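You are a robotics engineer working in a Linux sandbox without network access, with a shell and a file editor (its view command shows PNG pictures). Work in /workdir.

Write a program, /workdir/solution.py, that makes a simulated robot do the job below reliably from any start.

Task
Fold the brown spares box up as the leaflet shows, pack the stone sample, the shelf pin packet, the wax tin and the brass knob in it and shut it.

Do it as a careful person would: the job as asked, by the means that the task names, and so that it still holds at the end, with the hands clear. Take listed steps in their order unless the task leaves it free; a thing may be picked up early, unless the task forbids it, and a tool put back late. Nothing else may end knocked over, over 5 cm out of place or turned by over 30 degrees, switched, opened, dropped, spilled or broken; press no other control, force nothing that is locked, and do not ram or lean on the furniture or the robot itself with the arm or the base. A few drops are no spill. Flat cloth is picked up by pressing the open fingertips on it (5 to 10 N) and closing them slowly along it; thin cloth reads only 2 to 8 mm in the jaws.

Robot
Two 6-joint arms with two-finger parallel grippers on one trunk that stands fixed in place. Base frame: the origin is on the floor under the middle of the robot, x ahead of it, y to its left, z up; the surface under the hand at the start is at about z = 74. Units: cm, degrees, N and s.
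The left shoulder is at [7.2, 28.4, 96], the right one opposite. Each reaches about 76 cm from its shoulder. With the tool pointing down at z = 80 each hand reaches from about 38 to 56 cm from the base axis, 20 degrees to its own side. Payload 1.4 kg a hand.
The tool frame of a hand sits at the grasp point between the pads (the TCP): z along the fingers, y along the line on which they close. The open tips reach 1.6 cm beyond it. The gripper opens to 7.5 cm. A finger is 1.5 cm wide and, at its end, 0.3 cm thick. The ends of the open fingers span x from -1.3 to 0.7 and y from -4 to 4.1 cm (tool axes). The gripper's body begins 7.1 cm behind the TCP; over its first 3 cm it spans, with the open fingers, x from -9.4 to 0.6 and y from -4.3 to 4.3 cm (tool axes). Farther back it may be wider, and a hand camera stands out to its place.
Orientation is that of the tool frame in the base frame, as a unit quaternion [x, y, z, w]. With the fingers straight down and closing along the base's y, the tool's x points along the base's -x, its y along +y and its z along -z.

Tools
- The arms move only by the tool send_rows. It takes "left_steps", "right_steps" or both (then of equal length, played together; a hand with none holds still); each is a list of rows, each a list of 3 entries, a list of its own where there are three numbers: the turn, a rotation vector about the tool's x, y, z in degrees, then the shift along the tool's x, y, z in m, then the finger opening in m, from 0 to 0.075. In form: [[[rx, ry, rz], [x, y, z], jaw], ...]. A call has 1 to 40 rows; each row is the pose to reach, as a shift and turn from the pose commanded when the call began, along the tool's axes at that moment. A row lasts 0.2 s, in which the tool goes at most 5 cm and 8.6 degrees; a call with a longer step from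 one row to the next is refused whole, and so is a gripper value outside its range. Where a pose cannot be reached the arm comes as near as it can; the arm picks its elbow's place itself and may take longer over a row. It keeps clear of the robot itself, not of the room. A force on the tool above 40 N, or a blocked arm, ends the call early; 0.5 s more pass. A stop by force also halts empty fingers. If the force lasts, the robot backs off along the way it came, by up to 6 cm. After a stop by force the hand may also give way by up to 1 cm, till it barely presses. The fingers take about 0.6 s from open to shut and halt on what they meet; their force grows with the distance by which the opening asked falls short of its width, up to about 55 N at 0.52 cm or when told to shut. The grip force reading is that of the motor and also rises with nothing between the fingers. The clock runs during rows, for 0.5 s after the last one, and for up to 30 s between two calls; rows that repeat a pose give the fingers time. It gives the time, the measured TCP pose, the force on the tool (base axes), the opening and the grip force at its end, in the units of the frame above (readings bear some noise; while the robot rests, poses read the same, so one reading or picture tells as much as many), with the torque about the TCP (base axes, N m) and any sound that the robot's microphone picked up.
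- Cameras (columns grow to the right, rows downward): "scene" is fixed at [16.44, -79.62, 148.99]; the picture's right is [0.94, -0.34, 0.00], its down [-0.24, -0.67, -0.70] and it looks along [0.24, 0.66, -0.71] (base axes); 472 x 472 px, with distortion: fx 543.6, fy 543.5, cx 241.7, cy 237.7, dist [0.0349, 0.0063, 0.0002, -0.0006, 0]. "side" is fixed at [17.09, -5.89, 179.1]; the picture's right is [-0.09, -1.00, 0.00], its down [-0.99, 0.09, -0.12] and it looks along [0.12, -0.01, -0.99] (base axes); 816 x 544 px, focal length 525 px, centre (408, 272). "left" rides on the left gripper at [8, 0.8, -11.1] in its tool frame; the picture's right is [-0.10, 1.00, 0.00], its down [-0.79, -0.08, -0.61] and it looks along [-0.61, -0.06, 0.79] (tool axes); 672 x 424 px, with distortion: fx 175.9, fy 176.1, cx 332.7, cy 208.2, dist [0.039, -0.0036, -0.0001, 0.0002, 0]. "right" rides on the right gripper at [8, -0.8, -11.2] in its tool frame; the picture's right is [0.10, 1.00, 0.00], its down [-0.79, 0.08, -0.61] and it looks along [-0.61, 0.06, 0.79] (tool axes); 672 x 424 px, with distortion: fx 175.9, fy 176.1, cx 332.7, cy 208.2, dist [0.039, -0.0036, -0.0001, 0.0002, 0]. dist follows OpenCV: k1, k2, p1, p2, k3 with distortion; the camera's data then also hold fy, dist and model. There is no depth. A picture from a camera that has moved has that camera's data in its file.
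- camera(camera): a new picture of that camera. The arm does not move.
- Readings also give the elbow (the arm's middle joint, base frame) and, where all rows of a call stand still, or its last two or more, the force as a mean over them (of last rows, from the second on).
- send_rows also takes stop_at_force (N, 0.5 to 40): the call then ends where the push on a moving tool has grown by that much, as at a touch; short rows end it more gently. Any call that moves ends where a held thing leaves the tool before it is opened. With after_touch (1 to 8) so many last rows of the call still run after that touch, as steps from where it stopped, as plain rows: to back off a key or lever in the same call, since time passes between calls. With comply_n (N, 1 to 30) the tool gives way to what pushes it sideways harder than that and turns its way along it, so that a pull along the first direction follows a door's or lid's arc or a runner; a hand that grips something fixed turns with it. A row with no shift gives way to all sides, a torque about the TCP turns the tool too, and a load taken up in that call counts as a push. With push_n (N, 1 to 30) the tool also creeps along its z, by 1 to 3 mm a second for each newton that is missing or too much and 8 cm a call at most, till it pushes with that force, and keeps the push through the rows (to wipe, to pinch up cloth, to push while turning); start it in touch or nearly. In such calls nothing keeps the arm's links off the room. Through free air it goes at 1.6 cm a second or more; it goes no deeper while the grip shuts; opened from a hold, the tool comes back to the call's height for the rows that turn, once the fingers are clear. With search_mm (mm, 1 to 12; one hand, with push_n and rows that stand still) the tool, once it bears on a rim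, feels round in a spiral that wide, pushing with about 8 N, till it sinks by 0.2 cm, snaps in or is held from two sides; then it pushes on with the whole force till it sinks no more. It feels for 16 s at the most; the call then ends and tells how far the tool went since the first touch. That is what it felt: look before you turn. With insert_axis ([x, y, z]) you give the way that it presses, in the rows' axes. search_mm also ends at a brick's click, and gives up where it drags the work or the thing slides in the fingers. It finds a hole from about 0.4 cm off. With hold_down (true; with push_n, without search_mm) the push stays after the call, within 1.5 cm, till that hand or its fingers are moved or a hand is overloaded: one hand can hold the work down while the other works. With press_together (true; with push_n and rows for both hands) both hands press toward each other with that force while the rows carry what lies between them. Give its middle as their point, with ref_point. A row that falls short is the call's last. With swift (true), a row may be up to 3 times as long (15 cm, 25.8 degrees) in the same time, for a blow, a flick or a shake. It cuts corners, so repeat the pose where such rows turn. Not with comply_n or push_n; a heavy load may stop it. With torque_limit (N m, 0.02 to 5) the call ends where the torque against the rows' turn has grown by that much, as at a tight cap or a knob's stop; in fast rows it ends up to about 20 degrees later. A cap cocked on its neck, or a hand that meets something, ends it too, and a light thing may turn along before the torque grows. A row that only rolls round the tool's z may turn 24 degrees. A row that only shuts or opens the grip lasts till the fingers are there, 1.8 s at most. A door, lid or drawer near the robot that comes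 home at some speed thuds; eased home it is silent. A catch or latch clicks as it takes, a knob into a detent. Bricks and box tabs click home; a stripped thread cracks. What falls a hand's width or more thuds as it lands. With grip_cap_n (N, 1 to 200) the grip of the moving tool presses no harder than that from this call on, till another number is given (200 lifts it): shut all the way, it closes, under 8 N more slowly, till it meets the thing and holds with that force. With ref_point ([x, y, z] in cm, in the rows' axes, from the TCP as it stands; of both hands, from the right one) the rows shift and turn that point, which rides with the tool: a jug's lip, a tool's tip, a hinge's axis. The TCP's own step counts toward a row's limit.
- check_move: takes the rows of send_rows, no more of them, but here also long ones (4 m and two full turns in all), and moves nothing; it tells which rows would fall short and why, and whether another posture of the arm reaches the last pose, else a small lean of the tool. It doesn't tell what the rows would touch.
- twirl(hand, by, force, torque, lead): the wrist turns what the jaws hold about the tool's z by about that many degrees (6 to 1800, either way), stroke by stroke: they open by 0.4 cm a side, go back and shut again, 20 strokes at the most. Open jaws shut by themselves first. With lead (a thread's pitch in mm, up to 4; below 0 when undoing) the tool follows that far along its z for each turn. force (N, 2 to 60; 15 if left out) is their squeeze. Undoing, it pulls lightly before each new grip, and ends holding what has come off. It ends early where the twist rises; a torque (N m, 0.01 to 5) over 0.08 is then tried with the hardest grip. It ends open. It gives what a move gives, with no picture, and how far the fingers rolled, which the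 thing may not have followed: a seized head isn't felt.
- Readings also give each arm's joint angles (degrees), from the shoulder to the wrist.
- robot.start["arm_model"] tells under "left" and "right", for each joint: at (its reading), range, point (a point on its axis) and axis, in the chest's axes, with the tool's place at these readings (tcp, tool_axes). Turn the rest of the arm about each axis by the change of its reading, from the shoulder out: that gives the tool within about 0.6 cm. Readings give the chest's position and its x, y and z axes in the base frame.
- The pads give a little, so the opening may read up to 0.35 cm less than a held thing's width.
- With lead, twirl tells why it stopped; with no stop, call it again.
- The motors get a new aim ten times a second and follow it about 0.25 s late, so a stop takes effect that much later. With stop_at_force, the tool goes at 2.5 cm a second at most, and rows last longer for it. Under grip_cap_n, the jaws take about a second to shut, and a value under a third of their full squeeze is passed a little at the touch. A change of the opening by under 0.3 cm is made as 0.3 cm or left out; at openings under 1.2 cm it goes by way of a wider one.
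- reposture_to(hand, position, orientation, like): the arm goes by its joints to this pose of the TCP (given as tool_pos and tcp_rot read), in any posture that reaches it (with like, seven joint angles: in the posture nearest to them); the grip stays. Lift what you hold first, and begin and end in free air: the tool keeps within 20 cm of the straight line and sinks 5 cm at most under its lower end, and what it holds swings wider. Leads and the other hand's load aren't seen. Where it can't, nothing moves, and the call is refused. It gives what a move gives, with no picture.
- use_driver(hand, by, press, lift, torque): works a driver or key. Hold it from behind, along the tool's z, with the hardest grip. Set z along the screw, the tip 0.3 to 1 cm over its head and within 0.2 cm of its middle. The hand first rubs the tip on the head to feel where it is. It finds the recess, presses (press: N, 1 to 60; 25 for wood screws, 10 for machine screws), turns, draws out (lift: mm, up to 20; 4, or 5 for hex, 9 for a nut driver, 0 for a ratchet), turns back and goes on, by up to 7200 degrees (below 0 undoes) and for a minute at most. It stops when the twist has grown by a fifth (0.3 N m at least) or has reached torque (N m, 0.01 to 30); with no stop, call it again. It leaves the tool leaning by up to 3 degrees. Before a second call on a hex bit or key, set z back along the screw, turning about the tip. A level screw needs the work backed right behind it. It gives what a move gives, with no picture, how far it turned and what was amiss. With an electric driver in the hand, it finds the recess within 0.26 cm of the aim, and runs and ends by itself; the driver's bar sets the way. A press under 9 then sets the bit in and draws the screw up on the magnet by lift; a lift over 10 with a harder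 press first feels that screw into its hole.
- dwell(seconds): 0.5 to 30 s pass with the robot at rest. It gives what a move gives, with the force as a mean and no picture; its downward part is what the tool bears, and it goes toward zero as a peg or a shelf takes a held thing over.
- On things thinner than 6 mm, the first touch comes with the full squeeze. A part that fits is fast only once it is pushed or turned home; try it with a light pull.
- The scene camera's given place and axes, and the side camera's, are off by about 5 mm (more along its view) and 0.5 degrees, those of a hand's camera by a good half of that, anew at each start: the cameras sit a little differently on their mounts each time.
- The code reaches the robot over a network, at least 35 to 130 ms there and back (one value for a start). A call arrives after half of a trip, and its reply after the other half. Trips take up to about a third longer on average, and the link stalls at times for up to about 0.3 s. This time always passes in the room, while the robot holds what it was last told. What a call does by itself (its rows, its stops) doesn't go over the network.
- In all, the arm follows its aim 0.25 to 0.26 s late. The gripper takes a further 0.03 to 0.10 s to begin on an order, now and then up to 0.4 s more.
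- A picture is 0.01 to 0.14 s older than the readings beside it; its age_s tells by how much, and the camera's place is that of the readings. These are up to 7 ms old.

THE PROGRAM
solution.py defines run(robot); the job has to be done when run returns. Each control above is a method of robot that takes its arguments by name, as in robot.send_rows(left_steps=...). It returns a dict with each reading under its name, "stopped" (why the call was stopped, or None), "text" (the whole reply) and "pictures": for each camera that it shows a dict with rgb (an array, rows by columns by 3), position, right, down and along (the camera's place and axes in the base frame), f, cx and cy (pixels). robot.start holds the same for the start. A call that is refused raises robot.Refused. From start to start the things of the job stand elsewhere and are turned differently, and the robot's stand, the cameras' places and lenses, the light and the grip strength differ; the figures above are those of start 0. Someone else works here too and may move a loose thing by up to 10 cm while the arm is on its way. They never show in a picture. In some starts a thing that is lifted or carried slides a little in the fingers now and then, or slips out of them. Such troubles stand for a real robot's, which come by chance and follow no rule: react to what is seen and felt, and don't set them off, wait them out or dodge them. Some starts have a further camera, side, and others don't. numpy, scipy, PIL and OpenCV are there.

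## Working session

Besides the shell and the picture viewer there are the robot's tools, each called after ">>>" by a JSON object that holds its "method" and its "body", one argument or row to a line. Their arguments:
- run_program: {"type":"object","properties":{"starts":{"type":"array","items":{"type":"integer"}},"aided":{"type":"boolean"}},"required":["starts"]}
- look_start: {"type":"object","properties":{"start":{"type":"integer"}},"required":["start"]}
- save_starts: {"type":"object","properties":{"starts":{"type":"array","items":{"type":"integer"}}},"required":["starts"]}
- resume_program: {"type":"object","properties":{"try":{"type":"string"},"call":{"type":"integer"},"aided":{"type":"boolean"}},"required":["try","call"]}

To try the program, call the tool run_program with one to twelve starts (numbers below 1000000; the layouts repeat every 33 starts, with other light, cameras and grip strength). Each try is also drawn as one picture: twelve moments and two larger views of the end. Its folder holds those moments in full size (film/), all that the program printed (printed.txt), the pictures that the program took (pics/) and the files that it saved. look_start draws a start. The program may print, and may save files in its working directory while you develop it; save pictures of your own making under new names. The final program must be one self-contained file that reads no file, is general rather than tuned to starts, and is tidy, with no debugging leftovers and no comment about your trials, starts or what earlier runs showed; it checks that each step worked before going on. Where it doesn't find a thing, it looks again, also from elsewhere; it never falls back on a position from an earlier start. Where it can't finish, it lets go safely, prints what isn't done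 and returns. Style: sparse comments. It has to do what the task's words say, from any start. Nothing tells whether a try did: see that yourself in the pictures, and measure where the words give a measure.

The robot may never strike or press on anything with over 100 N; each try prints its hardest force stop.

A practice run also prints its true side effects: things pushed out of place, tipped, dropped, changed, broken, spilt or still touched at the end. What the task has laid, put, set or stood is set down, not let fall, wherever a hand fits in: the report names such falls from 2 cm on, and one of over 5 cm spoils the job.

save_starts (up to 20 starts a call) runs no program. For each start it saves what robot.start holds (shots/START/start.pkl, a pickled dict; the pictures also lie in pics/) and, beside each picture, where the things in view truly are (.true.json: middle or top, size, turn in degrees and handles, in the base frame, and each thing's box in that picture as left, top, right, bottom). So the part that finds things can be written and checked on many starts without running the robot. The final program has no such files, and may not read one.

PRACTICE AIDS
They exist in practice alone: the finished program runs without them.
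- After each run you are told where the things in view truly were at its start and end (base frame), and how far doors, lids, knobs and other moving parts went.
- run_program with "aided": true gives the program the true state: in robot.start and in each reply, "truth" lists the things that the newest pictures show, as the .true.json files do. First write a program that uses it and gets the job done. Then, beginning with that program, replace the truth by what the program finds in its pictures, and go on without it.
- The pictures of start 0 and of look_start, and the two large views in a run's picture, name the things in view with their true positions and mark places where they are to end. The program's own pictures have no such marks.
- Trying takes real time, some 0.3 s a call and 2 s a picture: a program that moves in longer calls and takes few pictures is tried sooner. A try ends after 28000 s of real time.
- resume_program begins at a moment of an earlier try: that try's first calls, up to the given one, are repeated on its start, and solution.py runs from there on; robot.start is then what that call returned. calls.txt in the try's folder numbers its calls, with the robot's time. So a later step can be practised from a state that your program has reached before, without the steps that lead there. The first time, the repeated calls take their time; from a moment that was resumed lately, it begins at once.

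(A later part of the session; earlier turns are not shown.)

```bash
cd /workdir; cat src/c_vision.py
```

```text
# ---------------------------------------------------------------- pictures

def table_grid(xs, ys, step, height=0):
    return np.dstack(np.meshgrid(np.arange(*xs, step, float), np.arange(*ys, step, float), TABLE + height))


def camera_pose(picture):
    return pose(squared_up(np.transpose([picture['right'], picture['down'], picture['along']])), picture['position'])


class View:
    """An undistorted picture as colour cues, measured against the colour of the table."""

    def __init__(self, picture, camera, hidden=(), white=None):
        self.camera = camera
        self.f = np.array([picture['f'], picture.get('fy', picture['f'])])
        self.centre = np.array([picture['cx'], picture['cy']])
        K = np.array([[self.f[0], 0, self.centre[0]], [0, self.f[1], self.centre[1]], [0, 0, 1]])
        rgb = np.dstack([picture['rgb'], np.ones_like(picture['rgb'][..., 0])]).astype(np.float32)
        rgb = cv2.undistort(rgb, K, np.array(picture.get('dist', np.zeros(5)), float))
        known = (rgb[..., 3] > 0.99).astype(np.uint8)
        for points in hidden:
            self.paint(known, points, 0)
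        self.known = cv2.erode(known, np.ones((7, 7), np.uint8), borderValue=0).astype(np.float32)
        r, g, b = np.log(cv2.GaussianBlur(rgb[..., :3], (0, 0), 0.7) + 3).transpose(2, 0, 1)
        self.cues = np.dstack([r - g, g - b, (r + g + b) / 3])
        self.white = self.table_colour() if white is None else white
        self.cues -= self.white
        card = np.clip(self.cues[..., 0] / 0.21 + self.cues[..., 1] / 0.53, -0.1, 1.1)
        sure = self.known * np.clip((self.cues[..., 2] + self.white[2] - 2.6) / 0.6, 0, 1)
        self.vote = cv2.resize(np.clip(4 * card - 2, -1, 1) * sure, None, fx=0.5, fy=0.5, interpolation=cv2.INTER_AREA)
        slopes = [cv2.Sobel(cv2.GaussianBlur(m, (0, 0), 0.6), cv2.CV_32F, *d, scale=1 / 8)
                  for m in (card, self.cues[..., 2]) for d in ((1, 0), (0, 1))]
        self.slopes = np.dstack(slopes) * self.known[..., None]

    def local(self, points):
        return (np.asarray(points, float) - self.camera[:3, 3]) @ self.camera[:3, :3]

    def pixels(self, points):
        c = self.local(points)
        return self.centre + self.f * c[..., :2] / np.maximum(c[..., 2:], 1e-3)

    def rays(self, pixels):
        xy = (pixels - self.centre) / self.f
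        return np.concatenate([xy, np.ones_like(xy[..., :1])], -1) @ self.camera[:3, :3].T

    def paint(self, canvas, points, value, scale=1.0):
        """Fills the outline of a convex solid."""
        c = self.local(points)
        ahead = c[:, 2] > 1.5
        if not ahead.any():
            return
        a, b = c[ahead][:, None], c[~ahead][None]
        c = np.r_[c[ahead], (a + (b - a) * (a[..., 2:] - 1.5) / (a[..., 2:] - b[..., 2:])).reshape(-1, 3)]
        uv = (self.centre + 0.5 + self.f * c[:, :2] / c[:, 2:]) * scale - 0.5
        cv2.fillConvexPoly(canvas, cv2.convexHull(np.round(uv * 16).astype(np.int32)), value, cv2.LINE_8, 4)

    @staticmethod
    def pick(image, pixels):
        uv = np.atleast_3d(pixels).astype(np.float32)
        return cv2.remap(image, uv[..., 0], uv[..., 1], cv2.INTER_LINEAR)

    def from_above(self, image, points):
        pixels = (self.pixels(points) + 0.5) * len(image) / len(self.known) - 0.5
        return self.pick(image, np.where(self.local(points)[..., 2:] > 1, pixels, -9).clip(-9, 9999))

    def table_colour(self):
        grid = table_grid((28, 62), (-50, 50), 1)
        cues = self.from_above(self.cues, grid)[self.from_above(self.known, grid) > 0.99]
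        if len(cues) < 100:
            return np.float32([0.05, 0.19, 5.1])
        cues = cues[cues[:, 2] >= np.percentile(cues[:, 2], 40)]
        cues = cues[cues[:, 0] < np.percentile(cues[:, 0], 20) + 0.07]
        unclipped = cues[cues[:, 2] < 5.4]
        return np.median(unclipped if len(unclipped) > 50 else cues, 0)


# ---------------------------------------------------------------- fitting the box to pictures

Edges = namedtuple('Edges', 'panel point pixel normal rim weight')


def first_hits(panels, origin, rays):
    """Index (-1 for none) and depth of the first panel on each ray."""
    o = np.einsum('pi,pij->pj', origin - panels[:, :3, 3], panels[:, :3, :3])
    d = rays @ panels[:, :3, :3]
    t = (CARD / 2 - o[:, 2:]) / (d[..., 2] + 1e-9)
    xy = o[:, None, :2] + t[..., None] * d[..., :2]
    inside = (BOUNDS[..., :2] @ xy.transpose(0, 2, 1) + BOUNDS[..., 2:]).max(1) <= 0
    t = np.where(inside & (t > 0), t, 1e6)
    depth = t.min(0)
    return np.where(depth < 1e6, t.argmin(0), -1), depth


def visible_edges(view, panels, among=None):
    """The model's edge points that the view should show, against the background (rim) or other card."""
    keep = np.flatnonzero(np.ones(len(EDGE_PANEL)) if among is None else among[EDGE_PANEL])
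    k = EDGE_PANEL[keep]
    R = panels[k, :3, :3]
    point = np.einsum('nij,nj->ni', R[..., :2], EDGE_POINT[keep]) + R[..., 2] * CARD / 2 + panels[k, :3, 3]
    along, out = (np.einsum('nij,nj->ni', R[..., :2], v[keep]) for v in (EDGE_ALONG, EDGE_OUT))
    sight = np.cross(along, point - view.camera[:3, 3])
    point += R[..., 2] * CARD * 0.4 * np.tanh(3 * (sight * R[..., 2]).sum(1) / ((sight * out).sum(1) + 1e-9))[:, None]
    pixel, depth = view.pixels(point), view.local(point)[:, 2]
    tangent = (view.pixels(point + 0.1 * along) - pixel) * 8
    length = norm(tangent, axis=1) + 1e-9
    normal = np.c_[tangent[:, 1], -tangent[:, 0]] / length[:, None]
    normal *= np.sign(((view.pixels(point + 0.1 * out) - pixel) * normal).sum(1))[:, None]
    ok = (depth > 3) & (view.pick(view.known, pixel.clip(-9, 9999)[None])[0] > 0.99)
    k, point, pixel, depth, normal, length = (v[ok] for v in (k, point, pixel, depth, normal, length))
    probes = pixel + np.array([-2, 2, 4.0])[:, None, None] * normal
    hit, far = (v.reshape(3, -1) for v in first_hits(panels, view.camera[:3, 3], view.rays(probes).reshape(-1, 3)))
    rim = hit[1] < 0
    bend = abs((panels[k, :3, 2] * panels[hit[1], :3, 2]).sum(1))
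    ok = (hit[0] == k) & (hit[1] == hit[2]) & (hit[1] != k) & (far[1] > depth - 0.8)
    ok &= rim | (bend < 0.85) | (far[1] > depth + 2)
    weight = np.minimum(length, 8) / 8 * np.where(rim | (far[1] > depth + 1), 1, 0.5)
    return Edges(*(v[ok] for v in (k, point, pixel, normal, rim, weight)))


def edge_strength(view, edges, steps):
    g = view.pick(view.slopes, edges.pixel[:, None] + steps[:, None] * edges.normal[:, None])
    card, light = ((g[..., i:i + 2] * edges.normal[:, None]).sum(-1) for i in (0, 2))
    return np.where(edges.rim[:, None], -card / 0.16, abs(light) / 0.05)


def area_score(views, panels):
    total = 0
    for view in views:
        canvas = np.zeros(view.vote.shape, np.uint8)
        for P, corners in zip(panels, CORNERS):
            view.paint(canvas, apply(P, corners), 1, 0.5)
        total += cv2.mean(view.vote, canvas)[0] * cv2.countNonZero(canvas)
    return total


def edge_score(views, panels, among=None):
    total = 0
    for view in views:
        edges = visible_edges(view, panels, among)
        if len(edges.panel):
            strength = edge_strength(view, edges, np.arange(-2, 2.1)) * [0.7, 0.9, 1, 0.9, 0.7]
            total += edges.weight @ (strength.max(1).clip(0, 1) - 0.4)
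    return total


def climb(score, start, steps, rounds=3):
    """Pattern search for the best score."""
    x, steps = np.array(start, float), np.diag(np.array(steps, float))
    best = score(x)
    for _ in range(rounds):
        for _ in range(8):
            before = best
            for d in np.r_[steps, -steps]:
                s = score(x + d)
                if s > best:
                    best, x = s, x + d
            if best == before:
                break
        steps = steps / 2
    return x, best


def refine(views, box, angles, hinges, box_sd, camera_sd, reach):
    """Draws the model's edges onto those in the pictures; the cameras may give a little too."""
    angles, n = dict(angles), 6 + len(hinges)
    sd = np.r_[box_sd, [15] * len(hinges), np.tile(np.repeat(camera_sd, 3), len(views))]
    moved, support = np.zeros(len(sd)), np.zeros((len(NAMES), 2))
    for r in reach:
        panels, rows, misses, weights = placed(box, angles), [], [], []
        support[:] = 0
        for i, view in enumerate(views):
            e = visible_edges(view, panels)
            if not len(e.panel):
                continue
            steps = np.arange(-r - 1, r + 1.1, 0.5)
            g = edge_strength(view, e, steps)
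            peak = (np.minimum(g, 1 + 0.1 * g) * np.exp(-0.3 * (steps / r) ** 2)).argmax(1)
            near = g * (abs(steps - steps[peak, None]) <= 2)
            w = np.maximum(near - 0.6 * near.max(1, keepdims=True), 0) + 1e-9
            miss, found = w @ steps / w.sum(1), near.max(1) > 0.4
            c, m = view.local(e.point), e.normal * view.f
            pull = np.c_[m, -(m * c[:, :2]).sum(1) / c[:, 2]] / c[:, 2:] @ view.camera[:3, :3].T
            J = np.zeros((len(miss), len(sd)))
            J[:, :6] = np.c_[pull, np.radians(np.cross(e.point - box[:3, 3], pull))]
            for j, name in enumerate(hinges):
                P, p = panels[NAMES.index(name)], PANELS[name]
                speed = np.cross(P[:3, :2] @ p.axis, e.point - apply(P, (*p.pivot, CARD / 2)))
                J[:, 6 + j] = np.radians((speed * pull).sum(1)) * MOVES[name][e.panel]
            J[:, n + 6 * i:n + 6 * i + 6] = -np.c_[pull, np.radians(np.cross(e.point - view.camera[:3, 3], pull))]
            rows.append(J), misses.append(miss), weights.append(e.weight * found * np.where(e.rim, 1, 0.6))
            np.add.at(support, e.panel, np.c_[e.weight * found * (abs(miss) < 1.8), e.weight])
        if not rows:
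            break
        J, miss, weight = (np.concatenate(v) for v in (rows, misses, weights))
        step = np.zeros(len(sd))
        for scale in np.maximum([r / 2, r / 3, r / 4, r / 4], 1):
            w = weight / (1 + ((miss - J @ step) / scale) ** 2) ** 2 / scale ** 2
            spread = inv((J.T * w) @ J + np.diag(sd ** -2.0))
            step = spread @ ((J.T * w) @ miss - moved / sd ** 2)
        moved += step
        box = nudged(box, step[:6])
        for name, d in zip(hinges, step[6:]):
            angles[name] = angles.get(name, 0) + d
        for view, i in zip(views, range(n, len(sd), 6)):
            view.camera, view.spread = nudged(view.camera, step[i:i + 6]), spread[i:i + 6, i:i + 6]
    return box, angles, dict(zip(NAMES, support))


ON_TABLE = (2, 2, 0.02, 0.3, 0.3, 6)


def fit_box(views, box, angles, spans):
    """Pose and crease angles from a guess. spans gives, for each crease that is sought, its range."""
    angles = dict(angles)

    def scan(name, candidates):
        def score(a):
            panels = placed(box, {**angles, name: a})
            return edge_score(views, panels, MOVES[name]) + area_score(views, panels) / 25 - abs(a - angles[name]) / 40
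        angles[name] = max(candidates, key=score)

    for name in spans:
        angles.setdefault(name, 0)
    for size in (1.0, 0.5):
        x, _ = climb(lambda x: area_score(views, placed(box @ pose(rz(x[2]), (x[0], x[1], 0)), angles)),
                     (0, 0, 0), (size, size, 3 * size))
        box = box @ pose(rz(x[2]), (x[0], x[1], 0))
        for name, (low, high) in spans.items():
            scan(name, sweep(low, high, 4))
        box, angles, support = refine(views, box, angles, list(spans), ON_TABLE, (0.1, 0.25), (6, 4, 3))
    return box, angles, support


def blank_guesses(views):
    """The likeliest pose of the flat blank, and the likeliest one that is turned end for end."""
    grid = table_grid((0, 90), (-60, 60), 1)
    votes = sum(view.from_above(view.vote, grid) for view in views).clip(-2, 2)
    found = []
    for yaw in range(0, 360, 3):
        stencil = np.zeros((65, 65), np.float32)
        for corners in CORNERS:
            cv2.fillConvexPoly(stencil, np.int32(((corners @ rz(yaw).T)[:, :2] + 32) * 16), 1, cv2.LINE_8, 4)
        score = cv2.filter2D(votes, -1, stencil, borderType=cv2.BORDER_CONSTANT)
        found.append((score.max(), yaw, grid.reshape(-1, 3)[score.argmax(), :2]))
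    best = max(found, key=lambda f: f[0])
    other = max((f for f in found if abs(wrap(f[1] - best[1])) > 160), key=lambda f: f[0])
    return [flat(*xy, yaw) for _, yaw, xy in (best, other)]


def align(view, box, rough):
    """Moves the view's camera till the flat blank fits. Gives the edge points that fit, and those that should."""
    start, panels = view.camera, placed(box, {})

    def score(x):
        view.camera = nudged(start, x)
        return area_score([view], panels)
    if rough:
        view.camera = nudged(start, climb(score, np.zeros(6), (1, 1, 0.3, 2, 2, 2))[0])
    support = refine([view], box, {}, [], [1e-3] * 6, (1.5, 4), (10, 8, 6, 4, 3, 3))[2]
    return sum(support.values())


# ---------------------------------------------------------------- finding the things and the leaflet

# size: width (in the jaws), length, height; pinch: height of the fingertips, least and most opening, force in N;
# slot: place and turn of the hand in the box
Thing = namedtuple('Thing', 'size round pinch slot')
THINGS = {
    'stone sample': Thing((5, 7, 1.8), False, (0.5, 4.4, 5.4, 25), (2.3, 4.4, 90)),
    'shelf pin packet': Thing((5.4, 4, 1.8), False, (0.5, 3.4, 5.8, 8), (-2.9, 3.8, 0)),
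    'wax tin': Thing((5, 5, 1.9), True, (0.5, 4.4, 5.4, 15), (2.3, -4.8, 90)),
    'brass knob': Thing((3.4, 3.4, 2), True, (1.15, 1.1, 2.3, 20), (-2.9, -3.8, 0)),
}


def ramp(x, zero, one):
    return np.clip((x - zero) / (one - zero), 0, 1)


def likeness(view, name):
    """How much each pixel looks like the thing (0 to 1); with no name, like the table or the card."""
    red, yellow, light = cv2.split(view.cues)
    if name == 'stone sample':
        return ramp(light, -0.5, -0.75) * ramp(abs(red + 0.02), 0.2, 0.1) * ramp(yellow, 0.06, -0.02)
    if name == 'shelf pin packet':
        return ramp(red + yellow, -0.25, -0.55)
    if name == 'wax tin':
        return ramp(yellow, -0.02, -0.08) * ramp(red, -0.2, -0.1) * ramp(light, -0.85, -0.55)
    if name == 'brass knob':
        return ramp(yellow - 0.5 * red, 0.2, 0.38)
    return ramp(yellow, -0.09, -0.03) * ramp(light, -1.2, -0.8) * ramp(yellow - 0.5 * red, 0.38, 0.2)


def solid(name):
    """Corners of the thing, with its width along y."""
    (width, length, height), is_round = THINGS[name][:2]
    if not is_round:
        return np.array([(x * length / 2, y * width / 2, z) for x in (-1, 1) for y in (-1, 1) for z in (0, height)])
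    rings = ((1.5, 0), (1.7, 0.4), (0.8, 2)) if name == 'brass knob' else ((2.45, 1.1), (2.45, 1.9))
    return np.array([(r * cos(a), r * sin(a), z) for r, z in rings for a in range(0, 360, 20)])


def radius(name):
    return norm(solid(name)[:, :2], axis=1).max()


def disc(reach, size):
    return (np.hypot(*np.mgrid[-size:size + 1, -size:size + 1]) <= reach).astype(np.float32)


def find_thing(views, name, xs=(19, 76), ys=(-56, 56)):
    """The thing's pose on the table, or None."""
    width, length, height = THINGS[name].size
    grid = table_grid((xs[0] - 8, xs[1] + 8), (ys[0] - 8, ys[1] + 8), 0.5, 0.6 * height)
    maps = [likeness(view, name) * view.known for view in views]
    sums = np.zeros((*grid.shape[:2], 3), np.float32)
    for view, like in zip(views, maps):
        weight = np.minimum(1, 40 / norm(grid - view.camera[:3, 3], axis=2, keepdims=True)) ** 2
        sums += weight * view.from_above(np.dstack([like, likeness(view, None) * view.known, view.known]), grid)
    inside, around = (cv2.filter2D(sums, -1, k / k.sum()) for k in
                      (disc(min(width, length) - 0.6, 16), disc(2 * radius(name) + 5, 16) - disc(2 * radius(name) + 2, 16)))
    score = inside[..., 0] / (inside[..., 2] + 0.04) * ramp(around[..., 1] / (around[..., 2] + 0.02), 0.3, 0.9)
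    score = score[16:-16, 16:-16]
    if score.max() < 0.3:
        return None
    spot = grid[16:-16, 16:-16].reshape(-1, 3)[score.argmax()]
    corners, votes = solid(name), [2 * like - view.known for view, like in zip(views, maps)]

    def cover(x, images):
        total = 0
        for view, image in zip(views, images):
            canvas = np.zeros(image.shape, np.uint8)
            view.paint(canvas, apply(flat(*x), corners), 1)
            total += cv2.mean(image, canvas)[0] * cv2.countNonZero(canvas)
        return total
    turns = [0] if THINGS[name].round else range(0, 180, 15)
    x = max(((*spot[:2], yaw) for yaw in turns), key=lambda x: cover(x, votes))
    x = climb(lambda x: cover(x, votes), x, (0.5, 0.5, 8), 4)[0]
    share = cover(x, maps) / max(cover(x, [view.known for view in views]), 60)
    return flat(*x) if share > 0.55 else None


def table_map(views, grid):
    """The share of the views in which each point looks like bare table or card."""
    sums = sum(view.from_above(np.dstack([likeness(view, None) * view.known, view.known]), grid) for view in views)
    return sums[..., 0] / (sums[..., 1] + 0.1)


def leaflet_foot(views, beyond):
    """The x at which the free table ends ahead of the robot; it is known to be free up to beyond."""
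    grid = table_grid((beyond, 90), (-14, 14), 0.25)
    known = sum(view.from_above(view.known, grid) for view in views).sum(0)
    other = sum(view.from_above(view.known * ramp(view.cues[..., 1], -0.01, -0.06), grid) for view in views).sum(0)
    ends = (other > 0.3 * known) | (known < 20)
    lasting = np.convolve(ends, np.ones(6), 'valid') == 6
    return grid[0, lasting.argmax() if lasting.any() else -1, 0]
```

```bash
cd /workdir; cat src/d_cell.py src/e_things.py
```

```text
# ---------------------------------------------------------------- moving and looking

WORLD = np.eye(4)
Shot = namedtuple('Shot', 'camera view nominal q reading')
Sighting = namedtuple('Sighting', 'shot placing camera weight')
ARM_SPREAD = [1, 1, 1, 4, 4, 4] + [0.25] * 3 + [0.3] * 3 + [0.4, 0.4, 1, 0.5]


def at(R, p, jaw=None):
    return pose(R, p), jaw


class Cell:
    """The two arms and the cameras, with what is known of the box."""

    def __init__(self, robot):
        self.robot = robot
        self.arms = {hand: Arm(hand, robot.start) for hand in HANDS}
        self.scene_errors, self.whites = np.zeros(6), {}
        self.sightings, self.placings = [], []
        self.box, self.angles, self.clicks = WORLD, {}, 0
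        self.things, self.table, self.limit = {}, None, None

    def note(self, reply):
        for arm in self.arms.values():
            arm.read(reply)
        self.clicks += sum(line.count('click') for line in reply['text'].splitlines() if line.startswith('heard'))
        return reply

    def wait(self, seconds):
        self.note(self.robot.dwell(seconds=seconds))

    def jump(self, hand, P):
        """Goes through free air to a pose in the base frame, which also sets the commanded pose anew."""
        arm = self.arms[hand]
        q = arm.solve(P, arm.q)
        tool = arm.chain(q)[0]
        self.note(self.robot.reposture_to(hand=hand, position=tool[:3, 3].tolist(),
                                          orientation=Rotation.from_matrix(tool[:3, :3]).as_quat().tolist()))
        arm.sent, arm.q_sent, arm.aim, arm.heading, arm.offset = tool, q, P, np.zeros(6), np.zeros(3)

    def plan(self, ways, speed, spin, jaw_speed):
        """Rows that take the hands, in step, along straight lines through their (pose, jaw) waypoints."""
        rows = [{hand: (self.arms[hand].aim, self.arms[hand].q_sent, self.arms[hand].jaw) for hand in ways}]
        for i in range(max(map(len, ways.values()))):
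            legs, n = {}, 1
            for hand, way in ways.items():
                (A, _, jaw), (B, to_jaw) = rows[-1][hand], way[min(i, len(way) - 1)]
                to_jaw = jaw if to_jaw is None else to_jaw
                legs[hand] = A, B, jaw, to_jaw
                n = max(n, *apart(A, B) / (speed, spin), abs(to_jaw - jaw) / jaw_speed)
            for k in sweep(0, 1, 1.001 / n)[1:]:
                row = {}
                for hand, (A, B, jaw, to_jaw) in legs.items():
                    arm, P = self.arms[hand], blend(A, B, k)
                    row[hand] = P, arm.solve(shift(*arm.offset) @ P, rows[-1][hand][1]), jaw + (to_jaw - jaw) * k
                rows.append(row)
        return rows[1:]

    def move_both(self, ways, frame=None, speed=3, spin=6, jaw_speed=2, hold=0, **options):
        """Moves the hands through waypoints, which are in the box frame unless another is given."""
        frame = self.box if frame is None else frame
        rows = self.plan({hand: [(frame @ P, jaw) for P, jaw in way] for hand, way in ways.items()},
                         speed, spin, jaw_speed)
        rows += rows[-1:] * hold
        while rows:
            steps = {hand + '_steps': self.steps(hand, rows[:40]) for hand in ways}
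            reply = self.note(self.robot.send_rows(**steps, **options))
            stopped = reply['stopped'] or ('out of reach' if 'out of reach' in reply['text'] else None)
            if not stopped:
                rows = rows[40:]
                continue
            for hand in ways:
                self.arms[hand].resync()
            reached = re.search(r'row (\d+)', stopped)
            if 'left the tool' not in stopped or not reached:
                raise Trouble(f'a move was stopped: {stopped}')
            rest = rows[max(int(reached[1]) - 1, 0):] or rows[-1:]
            rows = self.plan({hand: [row[hand][::2] for row in rest] for hand in ways}, speed, spin, OPEN)

    def reaches(self, ways, frame=WORLD):
        try:
            self.plan({hand: [(frame @ P, jaw) for P, jaw in way] for hand, way in ways.items()}, 4, 10, OPEN)
        except Unreachable:
            return False
        return True

    def move(self, hand, *way, **how):
        self.move_both({hand: way}, **how)

    def steps(self, hand, rows):
        arm = self.arms[hand]
        origin = inv(arm.sent)
        poses = [origin @ arm.command(*row[hand]) for row in rows]
        return [[turn_of(D[:3, :3]).tolist(), (D[:3, 3] / 100).tolist(), float(np.clip(row[hand][2], 0, OPEN)) / 100]
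                for D, row in zip(poses, rows)]

    def settle(self, hand, gain=1.0, limit=2.0):
        """Moves on by what the hand is short of its aim."""
        arm = self.arms[hand]
        arm.trim(gain, limit)
        self.move(hand, (arm.aim, None), frame=WORLD, hold=1)

    def relax(self, *hands):
        for hand in hands:
            self.arms[hand].offset = np.zeros(3)

    def aim(self, hand):
        return inv(self.box) @ self.arms[hand].aim

    def tip(self, hand):
        return (inv(self.box) @ self.arms[hand].now())[:3, 3]

    def camera_of(self, shot, errors=None):
        if shot.camera == 'scene':
            return nudged(shot.nominal, self.scene_errors if errors is None else errors)
        arm = self.arms[shot.camera]
        return arm.true_camera(shot.q, shot.reading, shot.nominal, arm.errors if errors is None else errors)

    def shoot(self, camera):
        picture = self.robot.camera(camera=camera)['pictures'][camera]
        hidden = [BEAM]
        for hand, arm in self.arms.items():
            gripper, links = arm.silhouette()
            hidden += gripper if hand == camera else gripper + links
        arm = self.arms.get(camera)
        shot = Shot(camera, None, camera_pose(picture), arm and arm.q, arm and arm.reading)
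        view = View(picture, self.camera_of(shot), hidden, self.whites.get(camera))
        self.whites[camera] = view.white
        return shot._replace(view=view)

    def views(self, cameras=('scene', *HANDS)):
        return [self.shoot(camera).view for camera in cameras]

    def calibrate(self, shots):
        """Takes shots of the flat blank where it now lies, and fits the errors of arms and cameras to all so far."""
        earlier = self.sightings
        self.placings.append([*self.box[:2, 3], yaw_of(self.box)])
        for rough in (True, False):
            self.sightings = list(earlier)
            for shot in shots:
                shot.view.camera = self.camera_of(shot)
                good, due = align(shot.view, self.box, rough)
                if good > max(25, 0.55 * due):
                    spread = 2 * shot.view.spread + np.diag(np.repeat([0.08, 0.2], 3) ** 2)
                    self.sightings.append(Sighting(shot._replace(view=None), len(self.placings) - 1,
                                                   inv(self.box) @ shot.view.camera, inv(np.linalg.cholesky(spread))))
            self.fit_errors()
        for shot in shots:
            shot.view.camera = self.camera_of(shot)
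        seen = [s.shot.camera for s in self.sightings[len(earlier):]]
        if min(seen.count(hand) for hand in HANDS) < 2:
            raise Trouble('the flat box is not seen well enough')

    def fit_errors(self):
        def split(x):
            return dict(zip((*HANDS, 'scene'), np.split(x[:38], (16, 32)))), x[38:].reshape(-1, 3)

        def misses(x):
            errors, placings = split(x)
            seen = [s.weight @ difference(flat(*placings[s.placing]) @ s.camera,
                                          self.camera_of(s.shot, errors[s.shot.camera])) for s in self.sightings]
            seen = [miss / (1 + miss @ miss / 30) ** 0.25 for miss in seen]
            return np.concatenate([*seen, x[:38] / (ARM_SPREAD * 2 + [0.6] * 6), (x[38:] - start[38:]) / 10])

        start = np.concatenate([arm.errors for arm in self.arms.values()] + [self.scene_errors, *self.placings])
        errors, placings = split(least_squares(misses, start, ftol=1e-3, max_nfev=15).x)
        for hand, arm in self.arms.items():
            arm.errors = errors[hand]
            arm.aim = arm.true_tool(arm.q_sent, arm.chain(arm.q_sent)[0], arm.errors) @ TIP
        self.scene_errors, self.placings = errors['scene'], list(placings)
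        self.box = flat(*placings[-1])


def ready(cell):
    """Both hands beside the box, looking at it."""
    cell.relax(*HANDS)
    cell.move_both({hand: [at(lean(hand, 10, 0, 90), (34, g * 21, TABLE + 13), OPEN)] for hand, g in SIDE.items()},
                   WORLD, hold=1)


def tour(cell, poses, frame=None):
    """Shots by both hands from mirrored poses (lean angles, place)."""
    shots = []
    for angles, (x, y, z) in poses:
        cell.move_both({hand: [at(lean(hand, *angles), (x, g * y, z), OPEN)] for hand, g in SIDE.items()},
                       frame, hold=1)
        shots += [cell.shoot(hand) for hand in HANDS]
    return shots


def locate(cell, views, spans):
    cell.box, cell.angles, support = fit_box(views, cell.box, cell.angles, spans)
    cell.box = flat(*cell.box[:2, 3], yaw_of(cell.box))
    return support


# ---------------------------------------------------------------- handling the things

SURVEY = [((0, 0, 0), (33, 17, 98)), ((10, 22, 25), (42, 16, 98)), ((-10, 5, -15), (38, 32, 98)),
          ((15, 0, 75), (33, 20, 94))]


def raised(P, height):
    return shift(z=height) @ P


def home(hand, jaw=None):
    return at(lean(hand, 0, 0, 15), (34, SIDE[hand] * 25, TABLE + 15), jaw)


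def spot_near(cell, views, name, where, within):
    x, y = where[:2, 3]
    return find_thing(views, name, (x - within, x + within), (y - within, y + within))


def search(cell, names):
    """Looks the table over, from more and more places, till these things are found."""
    views = []
    for stop in SURVEY:
        views += [shot.view for shot in tour(cell, [stop], WORLD)] + cell.views(['scene'])
        cell.things.update({name: find_thing(views, name) for name in names})
        if all(cell.things[name] is not None for name in names):
            return
    raise Trouble('the ' + ' and the '.join(name for name in names if cell.things[name] is None) + ' cannot be found')


def leeway(cell, name, P):
    """The room that the open gripper at P has from the table, the other things and the raised card."""
    points = apply(P, gripper_skin(OPEN))
    low = points[points[:, 2] < TABLE + 2.4]
    gaps = [norm(low[:, :2] - where[:2, 3], axis=1).min() - radius(other)
            for other, where in cell.things.items() if other != name and where is not None]
    if cell.angles:
        gaps.append(card_distance(placed(cell.box, cell.angles), points[points[:, 2] > TABLE + 1.5]).min() - 0.5)
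    return min(gaps + [2]) if points[:, 2].min() > TABLE + 0.1 else -9


def bearing(cell, hand, where):
    x, y, _ = where[:3, 3] - cell.arms[hand].points[0]
    return np.degrees(np.arctan2(y, x))


def grasps(cell, hand, name, tilts, crosswise):
    """Fingertip poses in the thing's frame that take it by its sides, the handiest first."""
    where, thing = cell.things[name], THINGS[name]
    found = []
    for yaw in range(0, 360, 15 if thing.round else 90 if crosswise and thing.size[1] < 6 else 180):
        twist = wrap(yaw_of(where) + yaw - bearing(cell, hand, where))
        for tilt in tilts:
            for roll in (0, -np.sign(twist) * 10) if tilt else (0,):
                height = thing.pinch[0] + 0.4 * sin(tilt) + 0.05 * abs(roll)
                G = pose(rz(yaw)) @ pose(rx(-roll) @ ry(-tilt) @ DOWN, (0.6 * sin(tilt), 0, height))
                room = leeway(cell, name, where @ G)
                if room > -0.5 and abs(twist) < 135:
                    found.append((abs(tilt) + 2 * abs(roll) + abs(twist) / 8 + 40 * max(0, 1 - room), G))
    return [G for _, G in sorted(found, key=lambda f: f[0])]


def approach(cell, hand, name, tilts, crosswise):
    """Brings the open hand over the thing and gives the grasp, or None if there is none within reach."""
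    for G in grasps(cell, hand, name, tilts, crosswise):
        P = cell.things[name] @ G
        for way in [(raised(P, 9), OPEN)], [home(hand, OPEN), (raised(P, 9), OPEN)]:
            if cell.reaches({hand: way + [(P, OPEN), (raised(shift(0.4) @ P, 3), OPEN)]}):
                cell.move(hand, *way, frame=WORLD, hold=1)
                return G
    return None


def pull_in(cell, hand, name):
    """Draws a thing that lies too far or too near for a grasp along with the fingertips."""
    where = cell.things[name]
    way_in = np.array([38, SIDE[hand] * 33, TABLE]) - where[:3, 3]
    along, length = way_in / norm(way_in), min(norm(way_in), 11)
    rim = -(solid(name) @ where[:3, :3].T @ along).min()
    leans = [(rz(bearing(cell, hand, where)) @ ry(-tilt) @ DOWN, tilt) for tilt in (20, 32, 42, 48)]
    for R, tilt in leans + [(lean(hand, 0, -25, 90), 25)]:
        behind = rim + 1.8 + 1.6 * sin(tilt) / cos(tilt)
        start, end = (pose(R, where[:3, 3] + d * along + (0, 0, 0.9)) for d in (-behind, length - behind + 1))
        down, pull = [home(hand, 2), (raised(start, 6), 2), (raised(start, 2), 2)], [(start, 2), (end, 2)]
        if cell.reaches({hand: down + pull}):
            cell.move(hand, *down, frame=WORLD)
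            cell.move(hand, *pull, frame=WORLD, speed=1)
            cell.move(hand, (shift(*-along) @ end, 2), (raised(end, 9), OPEN), frame=WORLD, hold=1)
            cell.things[name] = spot_near(cell, cell.views([hand]), name, shift(*along * length / 2) @ where, 12)
            return
    raise Trouble(f'the {name} is out of reach')


def pick(cell, name, tilts=(0,), crosswise=False):
    """Takes the thing by its sides, still on the table. Gives the hand and the grasp."""
    _, least, most, force = THINGS[name].pinch
    for _ in range(6):
        if cell.things[name] is None:
            search(cell, [name])
        hand = 'left' if cell.things[name][1, 3] > 0 else 'right'
        arm = cell.arms[hand]
        cell.relax(hand)
        G = approach(cell, hand, name, tilts, crosswise)
        if G is None:
            pull_in(cell, hand, name)
            continue
        for height, within in (3, 1.5), (2.6, 0.8):
            before = cell.things[name]
            seen = cell.things[name] = spot_near(cell, cell.views([hand]), name, before, 13)
            if seen is None:
                break
            swing = 0 if THINGS[name].round else wrap(yaw_of(seen) - yaw_of(before), 180)
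            seen = cell.things[name] = flat(*seen[:2, 3], yaw_of(before) + swing)
            if apart(seen, before)[0] > within or abs(swing) > 12 or not cell.reaches({hand: [(seen @ G, OPEN)]}):
                break
            cell.move(hand, (raised(seen @ G, height), OPEN), frame=WORLD, speed=2, hold=1)
            arm.trim()
        else:
            cell.move(hand, (seen @ G, OPEN), frame=WORLD, speed=0.6, hold=1)
            if arm.miss()[2] > -0.7:
                cell.move(hand, (seen @ G, 0), frame=WORLD, hold=4, grip_cap_n=force)
                if least < arm.width < most:
                    cell.relax(hand)
                    return hand, G
                cell.move(hand, (arm.aim, OPEN), frame=WORLD, hold=1)
        cell.move(hand, (shift(z=TABLE + 9 - arm.aim[2, 3]) @ arm.aim, OPEN), frame=WORLD)
    raise Trouble(f'the {name} could not be taken')


def carry(cell, hand, name, way, **how):
    """Moves a held thing, and checks that it is still in the fingers."""
    cell.move(hand, *[(P, 0) for P in way], frame=WORLD, **how)
    if cell.arms[hand].width < THINGS[name].pinch[1] - 0.4:
        cell.things[name] = None
        raise Trouble(f'the {name} slipped out of the fingers')


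def set_down(cell, hand, name, P, gap):
    """Lowers the held thing from just above to the fingertip pose P, and lets it go."""
    arm = cell.arms[hand]
    arm.trim()
    carry(cell, hand, name, [raised(P, 0.05)], speed=1, hold=1)
    jaw = min(arm.width + gap, OPEN)
    cell.move(hand, (P, jaw), frame=WORLD, hold=2)
    cell.relax(hand)
    cell.move(hand, (raised(P, 8), jaw), frame=WORLD, hold=1)


def park(cell, name, is_free):
    """Sets a thing aside, where it is out of the way and easy to take again."""
    hand, G = pick(cell, name, (0, 12, 24, 34, 43), True)
    where, g = cell.things[name], SIDE[hand]
    others = [P[:2, 3] for other, P in cell.things.items() if other != name and P is not None]
    spots = [np.array((x, g * y)) for x in range(28, 52, 2) for y in range(26, 47, 2)]
    spots = [p for p in spots if is_free(p, radius(name) + 1) and all(norm(p - q) > 10 for q in others)]
    for p in sorted(spots, key=lambda p: norm(p - where[:2, 3]) + norm(p - (38, g * 30))):
        heading = yaw_of((where @ G)[:3, :3] @ DOWN)
        for swing in sorted((0, -heading / 2, -heading), key=lambda a: abs(heading + a)):
            goal = flat(*p, yaw_of(where) + swing)
            way = [raised(where @ G, 2.8), raised(goal @ G, 2.8)]
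            if cell.reaches({hand: [(P, 0) for P in way + [goal @ G, raised(goal @ G, 8)]]}):
                carry(cell, hand, name, way, speed=2, hold=1)
                set_down(cell, hand, name, goal @ G, OPEN)
                cell.things[name] = spot_near(cell, cell.views([hand]), name, goal, 6)
                cell.move(hand, home(hand, OPEN), frame=WORLD)
                return
    set_down(cell, hand, name, where @ G, OPEN)
    raise Trouble(f'there is no room to set the {name} aside')
```

```bash
cd /workdir; cat src/f_blank.py src/g_walls.py src/z_run.py
```

```text
# ---------------------------------------------------------------- laying the blank out

TABLE_GRID = table_grid((0, 80), (-70, 70), 1)
MIDDLE = shift(6)


def survey(cell):
    """Finds the blank, the things and the free table, and learns the errors of the arms."""
    for hand in sorted(HANDS, key=lambda h: SIDE[h] * cell.arms[h].reading[1, 3]):
        cell.jump(hand, pose(DOWN, (30, SIDE[hand] * 20, 97)))
    shots = [cell.shoot('scene')] + tour(cell, SURVEY, WORLD) + [cell.shoot('scene')]
    views = [shot.view for shot in shots]

    def fit(box):
        total = 0
        for shot in shots:
            shot.view.camera = cell.camera_of(shot)
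            good, due = align(shot.view, box, True)
            total += 2 * good - due
        return total
    cell.box = max(blank_guesses(views), key=fit)
    cell.calibrate(shots)
    cell.limit = leaflet_foot(views, far_extent(cell.box, {}) - 1) - 1.2
    cell.things = {name: find_thing(views, name) for name in THINGS}
    cell.table = table_map(views, TABLE_GRID) > 0.55
    for name, where in cell.things.items():
        if where is not None:
            cell.table |= norm(TABLE_GRID - where[:3, 3], axis=2) < radius(name) + 3


def work_place(cell):
    return flat(min(39, cell.limit - far_extent(WORLD, {})), 0, 0)


def stroke(box, goal, limit, most):
    """Poses of the blank on its way toward the goal, turning by so much at the most."""
    swing = np.clip(wrap(yaw_of(goal) - yaw_of(box)), -most, most)
    a, b = (box @ MIDDLE)[:2, 3], (goal @ MIDDLE)[:2, 3]
    path = [flat(*a + k * (b - a), yaw_of(box) + k * swing) @ inv(MIDDLE) for k in np.linspace(0, 1, 9)]
    return [box] + [shift(min(0, limit - far_extent(P, {}))) @ P for P in path[1:]]


def clear_table(cell):
    """Sets aside what lies where the blank and the hands will go, or is awkward to reach."""
    path = [cell.box]
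    for _ in range(4):
        path += stroke(path[-1], work_place(cell), cell.limit, 56)
    swept = np.concatenate([placed(P, {}) for P in path]).reshape(len(path), -1, 4, 4)

    def out_of_the_way(p, room):
        return abs(p[1]) - room > 23 and all(card_distance(panels, [(*p, TABLE)])[0] > room + 1.5 for panels in swept)

    def is_free(p, room):
        return out_of_the_way(p, room) and cell.table[norm(TABLE_GRID[..., :2] - p, axis=2) < room + 1].all()

    missing = [name for name, P in cell.things.items() if P is None]
    if missing:
        search(cell, missing)
    cell.move_both({hand: [home(hand, OPEN)] for hand in HANDS}, WORLD)
    for name in sorted(THINGS, key=lambda n: -abs(cell.things[n][1, 3])):
        p = cell.things[name][:2, 3]
        if not out_of_the_way(p, radius(name)) or norm(abs(p) - (6, 30)) > 46:
            park(cell, name, is_free)


def press_spots(box, swing, widest):
    """Two spots on the blank, far apart, that lie left and right of each other halfway through a turn."""
    pivot = np.array([np.clip(apply(inv(box), (36, 0, TABLE))[0], -3, 15), 0, 0])
    ring, panels = [(2 * cos(a), 2 * sin(a), 0) for a in range(0, 360, 45)], placed(WORLD, {})
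    spots = {}
    for hand, g in SIDE.items():
        line = [pivot + rz(-yaw_of(box) - swing / 2) @ (0, g * r, 0) for r in np.arange(widest, 6, -1)]
        spots[hand] = next((p for p in line if card_distance(panels, p + ring).max() < 0.3), line[-1])
    return spots


def drag(cell, goal):
    """One stroke toward the goal with two fingertips pressed on the flat blank."""
    def ways(*stops):
        return {hand: [at(lean(hand, 15), apply(P, spots[hand]) + (0, 0, z), 0) for P, z in stops] for hand in HANDS}

    for widest, most in (17, 56), (14, 40), (12, 25), (9, 15):
        path = stroke(cell.box, goal, cell.limit, most)
        spots = press_spots(cell.box, wrap(yaw_of(path[-1]) - yaw_of(cell.box)), widest)
        if cell.reaches(ways((cell.box, 7), *[(P, -0.5) for P in path], (path[-1], 5))):
            break
    cell.move_both(ways((cell.box, 7), (cell.box, 1.5)), WORLD)
    cell.move_both(ways((cell.box, -0.5)), WORLD, speed=0.7, hold=1)
    for hand, arm in cell.arms.items():
        arm.offset = np.array([0, 0, cell.tip(hand)[2] - 0.35])
    cell.move_both(ways(*[(P, 0) for P in path]), WORLD, speed=1.2, hold=1)
    for arm in cell.arms.values():
        arm.offset[:2] = arm.miss()[:2].clip(-1.5, 1.5) * 0.7
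    cell.move_both(ways((path[-1], 0)), WORLD, hold=1)
    for arm in cell.arms.values():
        arm.offset[:2] = 0
    cell.move_both(ways((path[-1], 0), (path[-1], 5)), WORLD)
    cell.box = path[-1]


def lay_out(cell):
    """Slides and turns the blank to the place where both hands can work on it."""
    goal = work_place(cell)
    for _ in range(8):
        x, y, _, _, _, yaw = difference(goal, cell.box)
        if -1 < x < 1.2 and abs(y) < 2 and abs(yaw) < 4:
            return
        drag(cell, goal)
        ready(cell)
        locate(cell, cell.views(), {})
    raise Trouble('the flat box does not slide into place')


CLOSE_UPS = [((10, 0, 0), (-4, 12, 16)), ((45, -10, 0), (-2, 12, 8)), ((20, 10, 45), (0, 12, 10)),
             ((15, 0, 90), (-4, 13, 8)), ((5, 10, 10), (4, 9, 9)), ((30, 0, -20), (-2, 9, 10))]


def close_look(cell):
    shots = tour(cell, CLOSE_UPS)
    ready(cell)
    cell.calibrate(shots + [cell.shoot('scene')])


# ---------------------------------------------------------------- folding the walls

SPRING_BACK = 0.58
EAR_IN = 76
FROM_SIDE = (35, 0, 90), (0, 14, 12)
FROM_FRONT = (10, 25, 0), (-4, 12, 12)


def look(cell, spans, stops=(FROM_SIDE, FROM_FRONT)):
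    """Measures the box's pose and the creases in spans with both hands."""
    cell.relax(*HANDS)
    views = [shot.view for shot in tour(cell, stops)] + cell.views(['scene'])
    return locate(cell, views, spans)


def pinch(along, broad, p):
    """A fingertip pose at p, from the way the fingers point and the way their broad side goes."""
    z = np.array(along) / norm(along)
    y = np.cross(broad, z)
    y /= norm(y)
    return pose(np.c_[np.cross(y, z), y, z], p)


def drawn_back(P, distance):
    return P @ shift(z=-distance)


def astride(hand, x, z, jaw, finger=0, pitch=0, y=3, roll=18):
    """The jaws close along the box's X. (x, z) is their middle, or the tip of the near (-1) or far (1) finger."""
    middle = np.array([x, SIDE[hand] * y, z]) - finger * jaw / 2 * np.array([cos(pitch), 0, sin(pitch)])
    return at(ry(-pitch) @ lean(hand, roll, 0, 90), middle, jaw)


def shut_on_card(cell, hand, *way, force=200, most=0.45):
    cell.move(hand, *way, (way[-1][0], 0), speed=2, hold=3, grip_cap_n=force)
    if not 0.04 < cell.arms[hand].width < most:
        raise Trouble(f'the {hand} hand did not get hold of the card')


def take_card(cell, hand, P, force=200, gap=4):
    """Comes in along the fingers and pinches the card at P."""
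    cell.move(hand, (drawn_back(P, 8), gap))
    shut_on_card(cell, hand, (P, gap), force=force)


def let_go(cell, hand, gap=3, distance=8):
    P = cell.aim(hand)
    cell.move(hand, (P, gap), hold=1)
    cell.relax(hand)
    cell.move(hand, (drawn_back(P, distance), gap))


def side_grip(cell, hand, x, pitch=0, angle=88):
    g, name = SIDE[hand], hand + ' side'
    return frames({name: angle})[name] @ pinch((sin(pitch), -g * cos(pitch), 0), (1, 0, 0), (x, g * 12.6, CARD / 2))


def fold_side(cell, attempt, hand):
    """Levers the side's edge off the table with one finger, then pushes the side over till it stays upright."""
    g, other, R = SIDE[hand], OTHER[hand], lean(hand, 55)
    rest = cell.angles.get(hand + ' side', 0)

    def tip(y, z):
        return at(R, (0, g * y, z) - R[:, 1] * g * 2, 4)

    def arc(r, start, end):
        return [tip(10.1 + r * cos(a), r * sin(a)) for a in sweep(start, end, 8)]

    def press(z):
        return at(lean(other, 15), (0, -g * 3, z), 0)

    cell.move_both({hand: [tip(17, 8), tip(17, 4)], other: [press(10), press(1.2)]})
    cell.move(other, press(-1.2), speed=1)
    cell.move(hand, tip(16.2, 1.2))
    cell.move(hand, tip(16.2, -0.8), speed=0.7, hold=1)
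    table = -0.8 - cell.arms[hand].miss()[2]
    if rest < 15:
        low = table - 0.4 - 0.05 * attempt
        cell.move(hand, tip(16, low), tip(14, low), *arc(4.2, 8, 32), *arc(4.5, 40, 80), tip(16.5, 5), speed=0.8)
    fold = 156 + (min(2 * attempt + 88 - rest, 12) if rest > 70 else 0)
    cell.move(hand, tip(16.5, table + 0.25), tip(14, table + 0.25), speed=1)
    cell.move(hand, *arc(4, 15, fold), hold=1)
    cell.wait(6)
    cell.move(hand, *arc(4, 130, 60), tip(16, 9))
    cell.move(other, press(11))


def fold_ear(cell, hand, end, fold):
    """Pinches the ear and turns it about its crease."""
    g, name, e = SIDE[hand], f'{hand} {end} ear', 1 if end == 'back' else -1
    G = pinch((0, -g, 0), (e, 0, 0), (e * 9.4, g * 13.3, CARD / 2))

    def grip(a):
        return frames({hand + ' side': 86, name: a})[name] @ G

    rest = cell.angles[name]
    start = max(rest, 28) if end == 'front' else rest
    around = pose(grip(start)[:3, :3], grip(rest)[:3, 3])
    cell.move(hand, (drawn_back(grip(90 if end == 'front' else start), 8), 7), (drawn_back(around, 6), 7))
    shut_on_card(cell, hand, (around, 7), (grip(start), 3), force=20)
    cell.move(hand, *[(grip(a), 0) for a in sweep(start, fold, 6.5)], spin=7)
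    cell.wait(5)
    cell.move(hand, *[(grip(a), 0) for a in sweep(fold, SPRING_BACK * fold, 6.5)], spin=7)
    let_go(cell, hand, 2.5)


def fold_ears(cell, attempt, hand):
    other = OTHER[hand]
    take_card(cell, other, side_grip(cell, other, -1, 0, 84), 20)
    for end in 'back', 'front':
        if cell.angles[f'{hand} {end} ear'] < EAR_IN:
            fold_ear(cell, hand, end, 146 + 2 * min(attempt, 2))
    cell.move(other, (side_grip(cell, other, -1, 0, 98), 0), hold=2)
    let_go(cell, other)


def tip_forward(cell, attempt, hand):
    """Tips the box onto its front, which creases the front wall and lifts its edge off the table."""
    G, most = side_grip(cell, hand, 0, -12, 86), 55 + 4 * min(attempt, 3)

    def tipped(a):
        return shift(a / 8, 0, min(a / 25, 1)) @ about(ry(-a), (-6.95, 0, 0)) @ G, 0

    take_card(cell, hand, G)
    cell.move(hand, *[tipped(a) for a in sweep(5, most, 5)])
    cell.wait(4)
    cell.move(hand, *[tipped(a) for a in sweep(most, 3, 5)])
    let_go(cell, hand)


def hold_down(cell, hand, x):
    """Holds the box by a side, pressing it on the table."""
    G = side_grip(cell, hand, x, 0, 89)
    take_card(cell, hand, G, 40)
    cell.move(hand, (drawn_back(G, -0.5), 0))


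def crease_top(cell, attempt, hand):
    """Pinches the inner wall and bends it over the front wall till it keeps a square fold."""
    def near(x, z, jaw=7.4, pitch=0):
        return astride(hand, x, z, jaw, -1, pitch, -0.5, 40)

    def bent(front, tilt, wall=5.25):
        return near(-6.95 - wall * cos(front) + 2.6 * sin(tilt), 0.1 + wall * sin(front) + 2.6 * cos(tilt), 0, -tilt)

    front, top = cell.angles['front'], cell.angles.get('top', 0)
    hold_down(cell, OTHER[hand], 4)
    cell.move(hand, astride(hand, -8, 13, 7.4, 0, 0, 10, 40))
    if top < 30:
        cell.move(hand, near(-18.3, 9), near(-18.3, 2.3))
        cell.move(hand, *[near(-6.95 - 10.6 * cos(a), 10.7 * sin(a) - np.interp(a, (20, 62), (1.4, 2.7)))
                          for a in range(22, 95, 8)], speed=1.5)
        cell.move(hand, near(-6.6, 7.95, 0), jaw_speed=1, hold=2, grip_cap_n=200)
        cell.move(hand, *[bent(*a, 4.8) for a in ((100, 15), (100, 30), (80, 34))], speed=1)
    else:
        take_card(cell, hand, bent(front, front + top - 90)[0], gap=5)
    cell.move(hand, bent(55, 40, 4.9), bent(30, 48, 4.9), bent(8, 56, 5), bent(-8, 60, 5), speed=1, hold=1)
    cell.wait(5)
    cell.move(hand, bent(20, 50), bent(40, 50), bent(56, 50), bent(34, 33), speed=1)
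    let_go(cell, hand)
    let_go(cell, OTHER[hand])


def roll_inner(cell, attempt, hand):
    """One finger stands the front wall up, the other rolls the inner wall down behind the ears."""
    arm = cell.arms[hand]

    def near(x, z, jaw=7.4, pitch=0):
        return astride(hand, x, z, jaw, -1, pitch)

    hold_down(cell, OTHER[hand], 3)
    cell.move(hand, astride(hand, -10, 13, 7.4, y=12), near(-13.4, 10.5), near(-13.4, 1.3), grip_cap_n=30)
    cell.move(hand, *[near(-7.05 - 5.3 * cos(a), max(1.3, 5.3 * sin(a) - 1.2)) for a in range(30, 88, 8)], speed=1)
    for stop in ((-7.3, 4.3, 7.4, 38), (-7.3, 4.3, 7.4, 38), (-7.4, 4.2, 4.6, 38), (-7.3, 4, 4.4, 18), (-7.2, 3.6, 4.2, 4),
                 (-7.1, 2.8, 3.5), (-7.05, 2.2, 2.7), (-7.05, 1.8, 1.6), (-7.05, 1.6, 0.8)):
        arm.trim(0.7, 1.6)
        cell.move(hand, near(*stop), speed=1, jaw_speed=0.5)
        if arm.width > stop[2] + 0.7:
            raise Trouble('the inner wall jams')
    cell.move(hand, astride(hand, -6.7, 1.6, 0), hold=3)


def fold_till(cell, creases, action, *arguments):
    """Tries a fold, with a look after each try. creases gives the range to search and the least angle of each."""
    for attempt in range(5):
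        try:
            action(cell, attempt, *arguments)
        except Trouble as trouble:
            print(trouble)
            withdraw(cell)
        look(cell, {name: limits[:2] for name, limits in creases.items()})
        short = [name for name, limits in creases.items() if cell.angles[name] < max(limits[2:], default=-180)]
        if not short:
            return
    raise Trouble(f'the {short[0]} does not stay folded')


def put_side_up(cell, hand):
    creases = {hand + ' side': (0, 110, 84), hand + ' front ear': (-40, 5), hand + ' back ear': (-40, 5)}
    fold_till(cell, creases, fold_side, hand)


def put_ears_in(cell, hand):
    creases = {f'{hand} {end} ear': (-30, 110, EAR_IN) for end in ('front', 'back')}
    fold_till(cell, {**creases, 'left side': (70, 100), 'right side': (70, 100)}, fold_ears, hand)


def start_front(cell):
    fold_till(cell, {'front': (0, 50, 16), 'right side': (70, 100)}, tip_forward, 'right')


def start_inner(cell):
    fold_till(cell, {'front': (5, 60), 'top': (0, 120, 70)}, crease_top, 'left')


# ---------------------------------------------------------------- the job

STEPS = [('survey', survey), ('clear', clear_table), ('lay', lay_out), ('close', close_look),
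         ('sideR', put_side_up, 'right'), ('sideL', put_side_up, 'left'), ('earsL', put_ears_in, 'left'),
         ('earsR', put_ears_in, 'right'), ('tip', start_front), ('crease', start_inner),
         ('roll', roll_inner, 0, 'left')]


def withdraw(cell):
    """Lets go of the box and brings both hands clear of it."""
    cell.relax(*HANDS)
    for hand, arm in cell.arms.items():
        arm.resync()
        cell.move(hand, (arm.aim, min(arm.width + 2.5, OPEN)), frame=WORLD, jaw_speed=0.7, hold=1, grip_cap_n=200)
    for hand in sorted(HANDS, key=lambda h: -cell.arms[h].aim[2, 3]):
        P, g = cell.arms[hand].aim, SIDE[hand]
        rest = pose(lean(hand, 10, 0, 45), (33, g * 27, TABLE + 18))
        exits = [P @ shift(z=-d) for d in (8, 5, 2, 0)]
        ways = [[out, shift(0, g * aside, max(0, TABLE + top - out[2, 3])) @ out, rest]
                for top, aside in ((14, 3), (9, 6), (0, 0)) for out in exits]
        way = next((way for way in ways if cell.reaches({hand: [(Q, None) for Q in way]})), [])
        if way:
            cell.move(hand, *[(Q, None) for Q in way], frame=WORLD, speed=2)
        cell.jump(hand, rest)


def carry_out(cell, step):
    label, action, *arguments = step
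    for tries_left in range(0 if action.__name__.startswith(('put','start','roll')) else 3, -1, -1):
        try:
            return action(cell, *arguments)
        except Trouble as trouble:
            print(f'{label}: {trouble}')
            if not tries_left:
                raise
            withdraw(cell)
```

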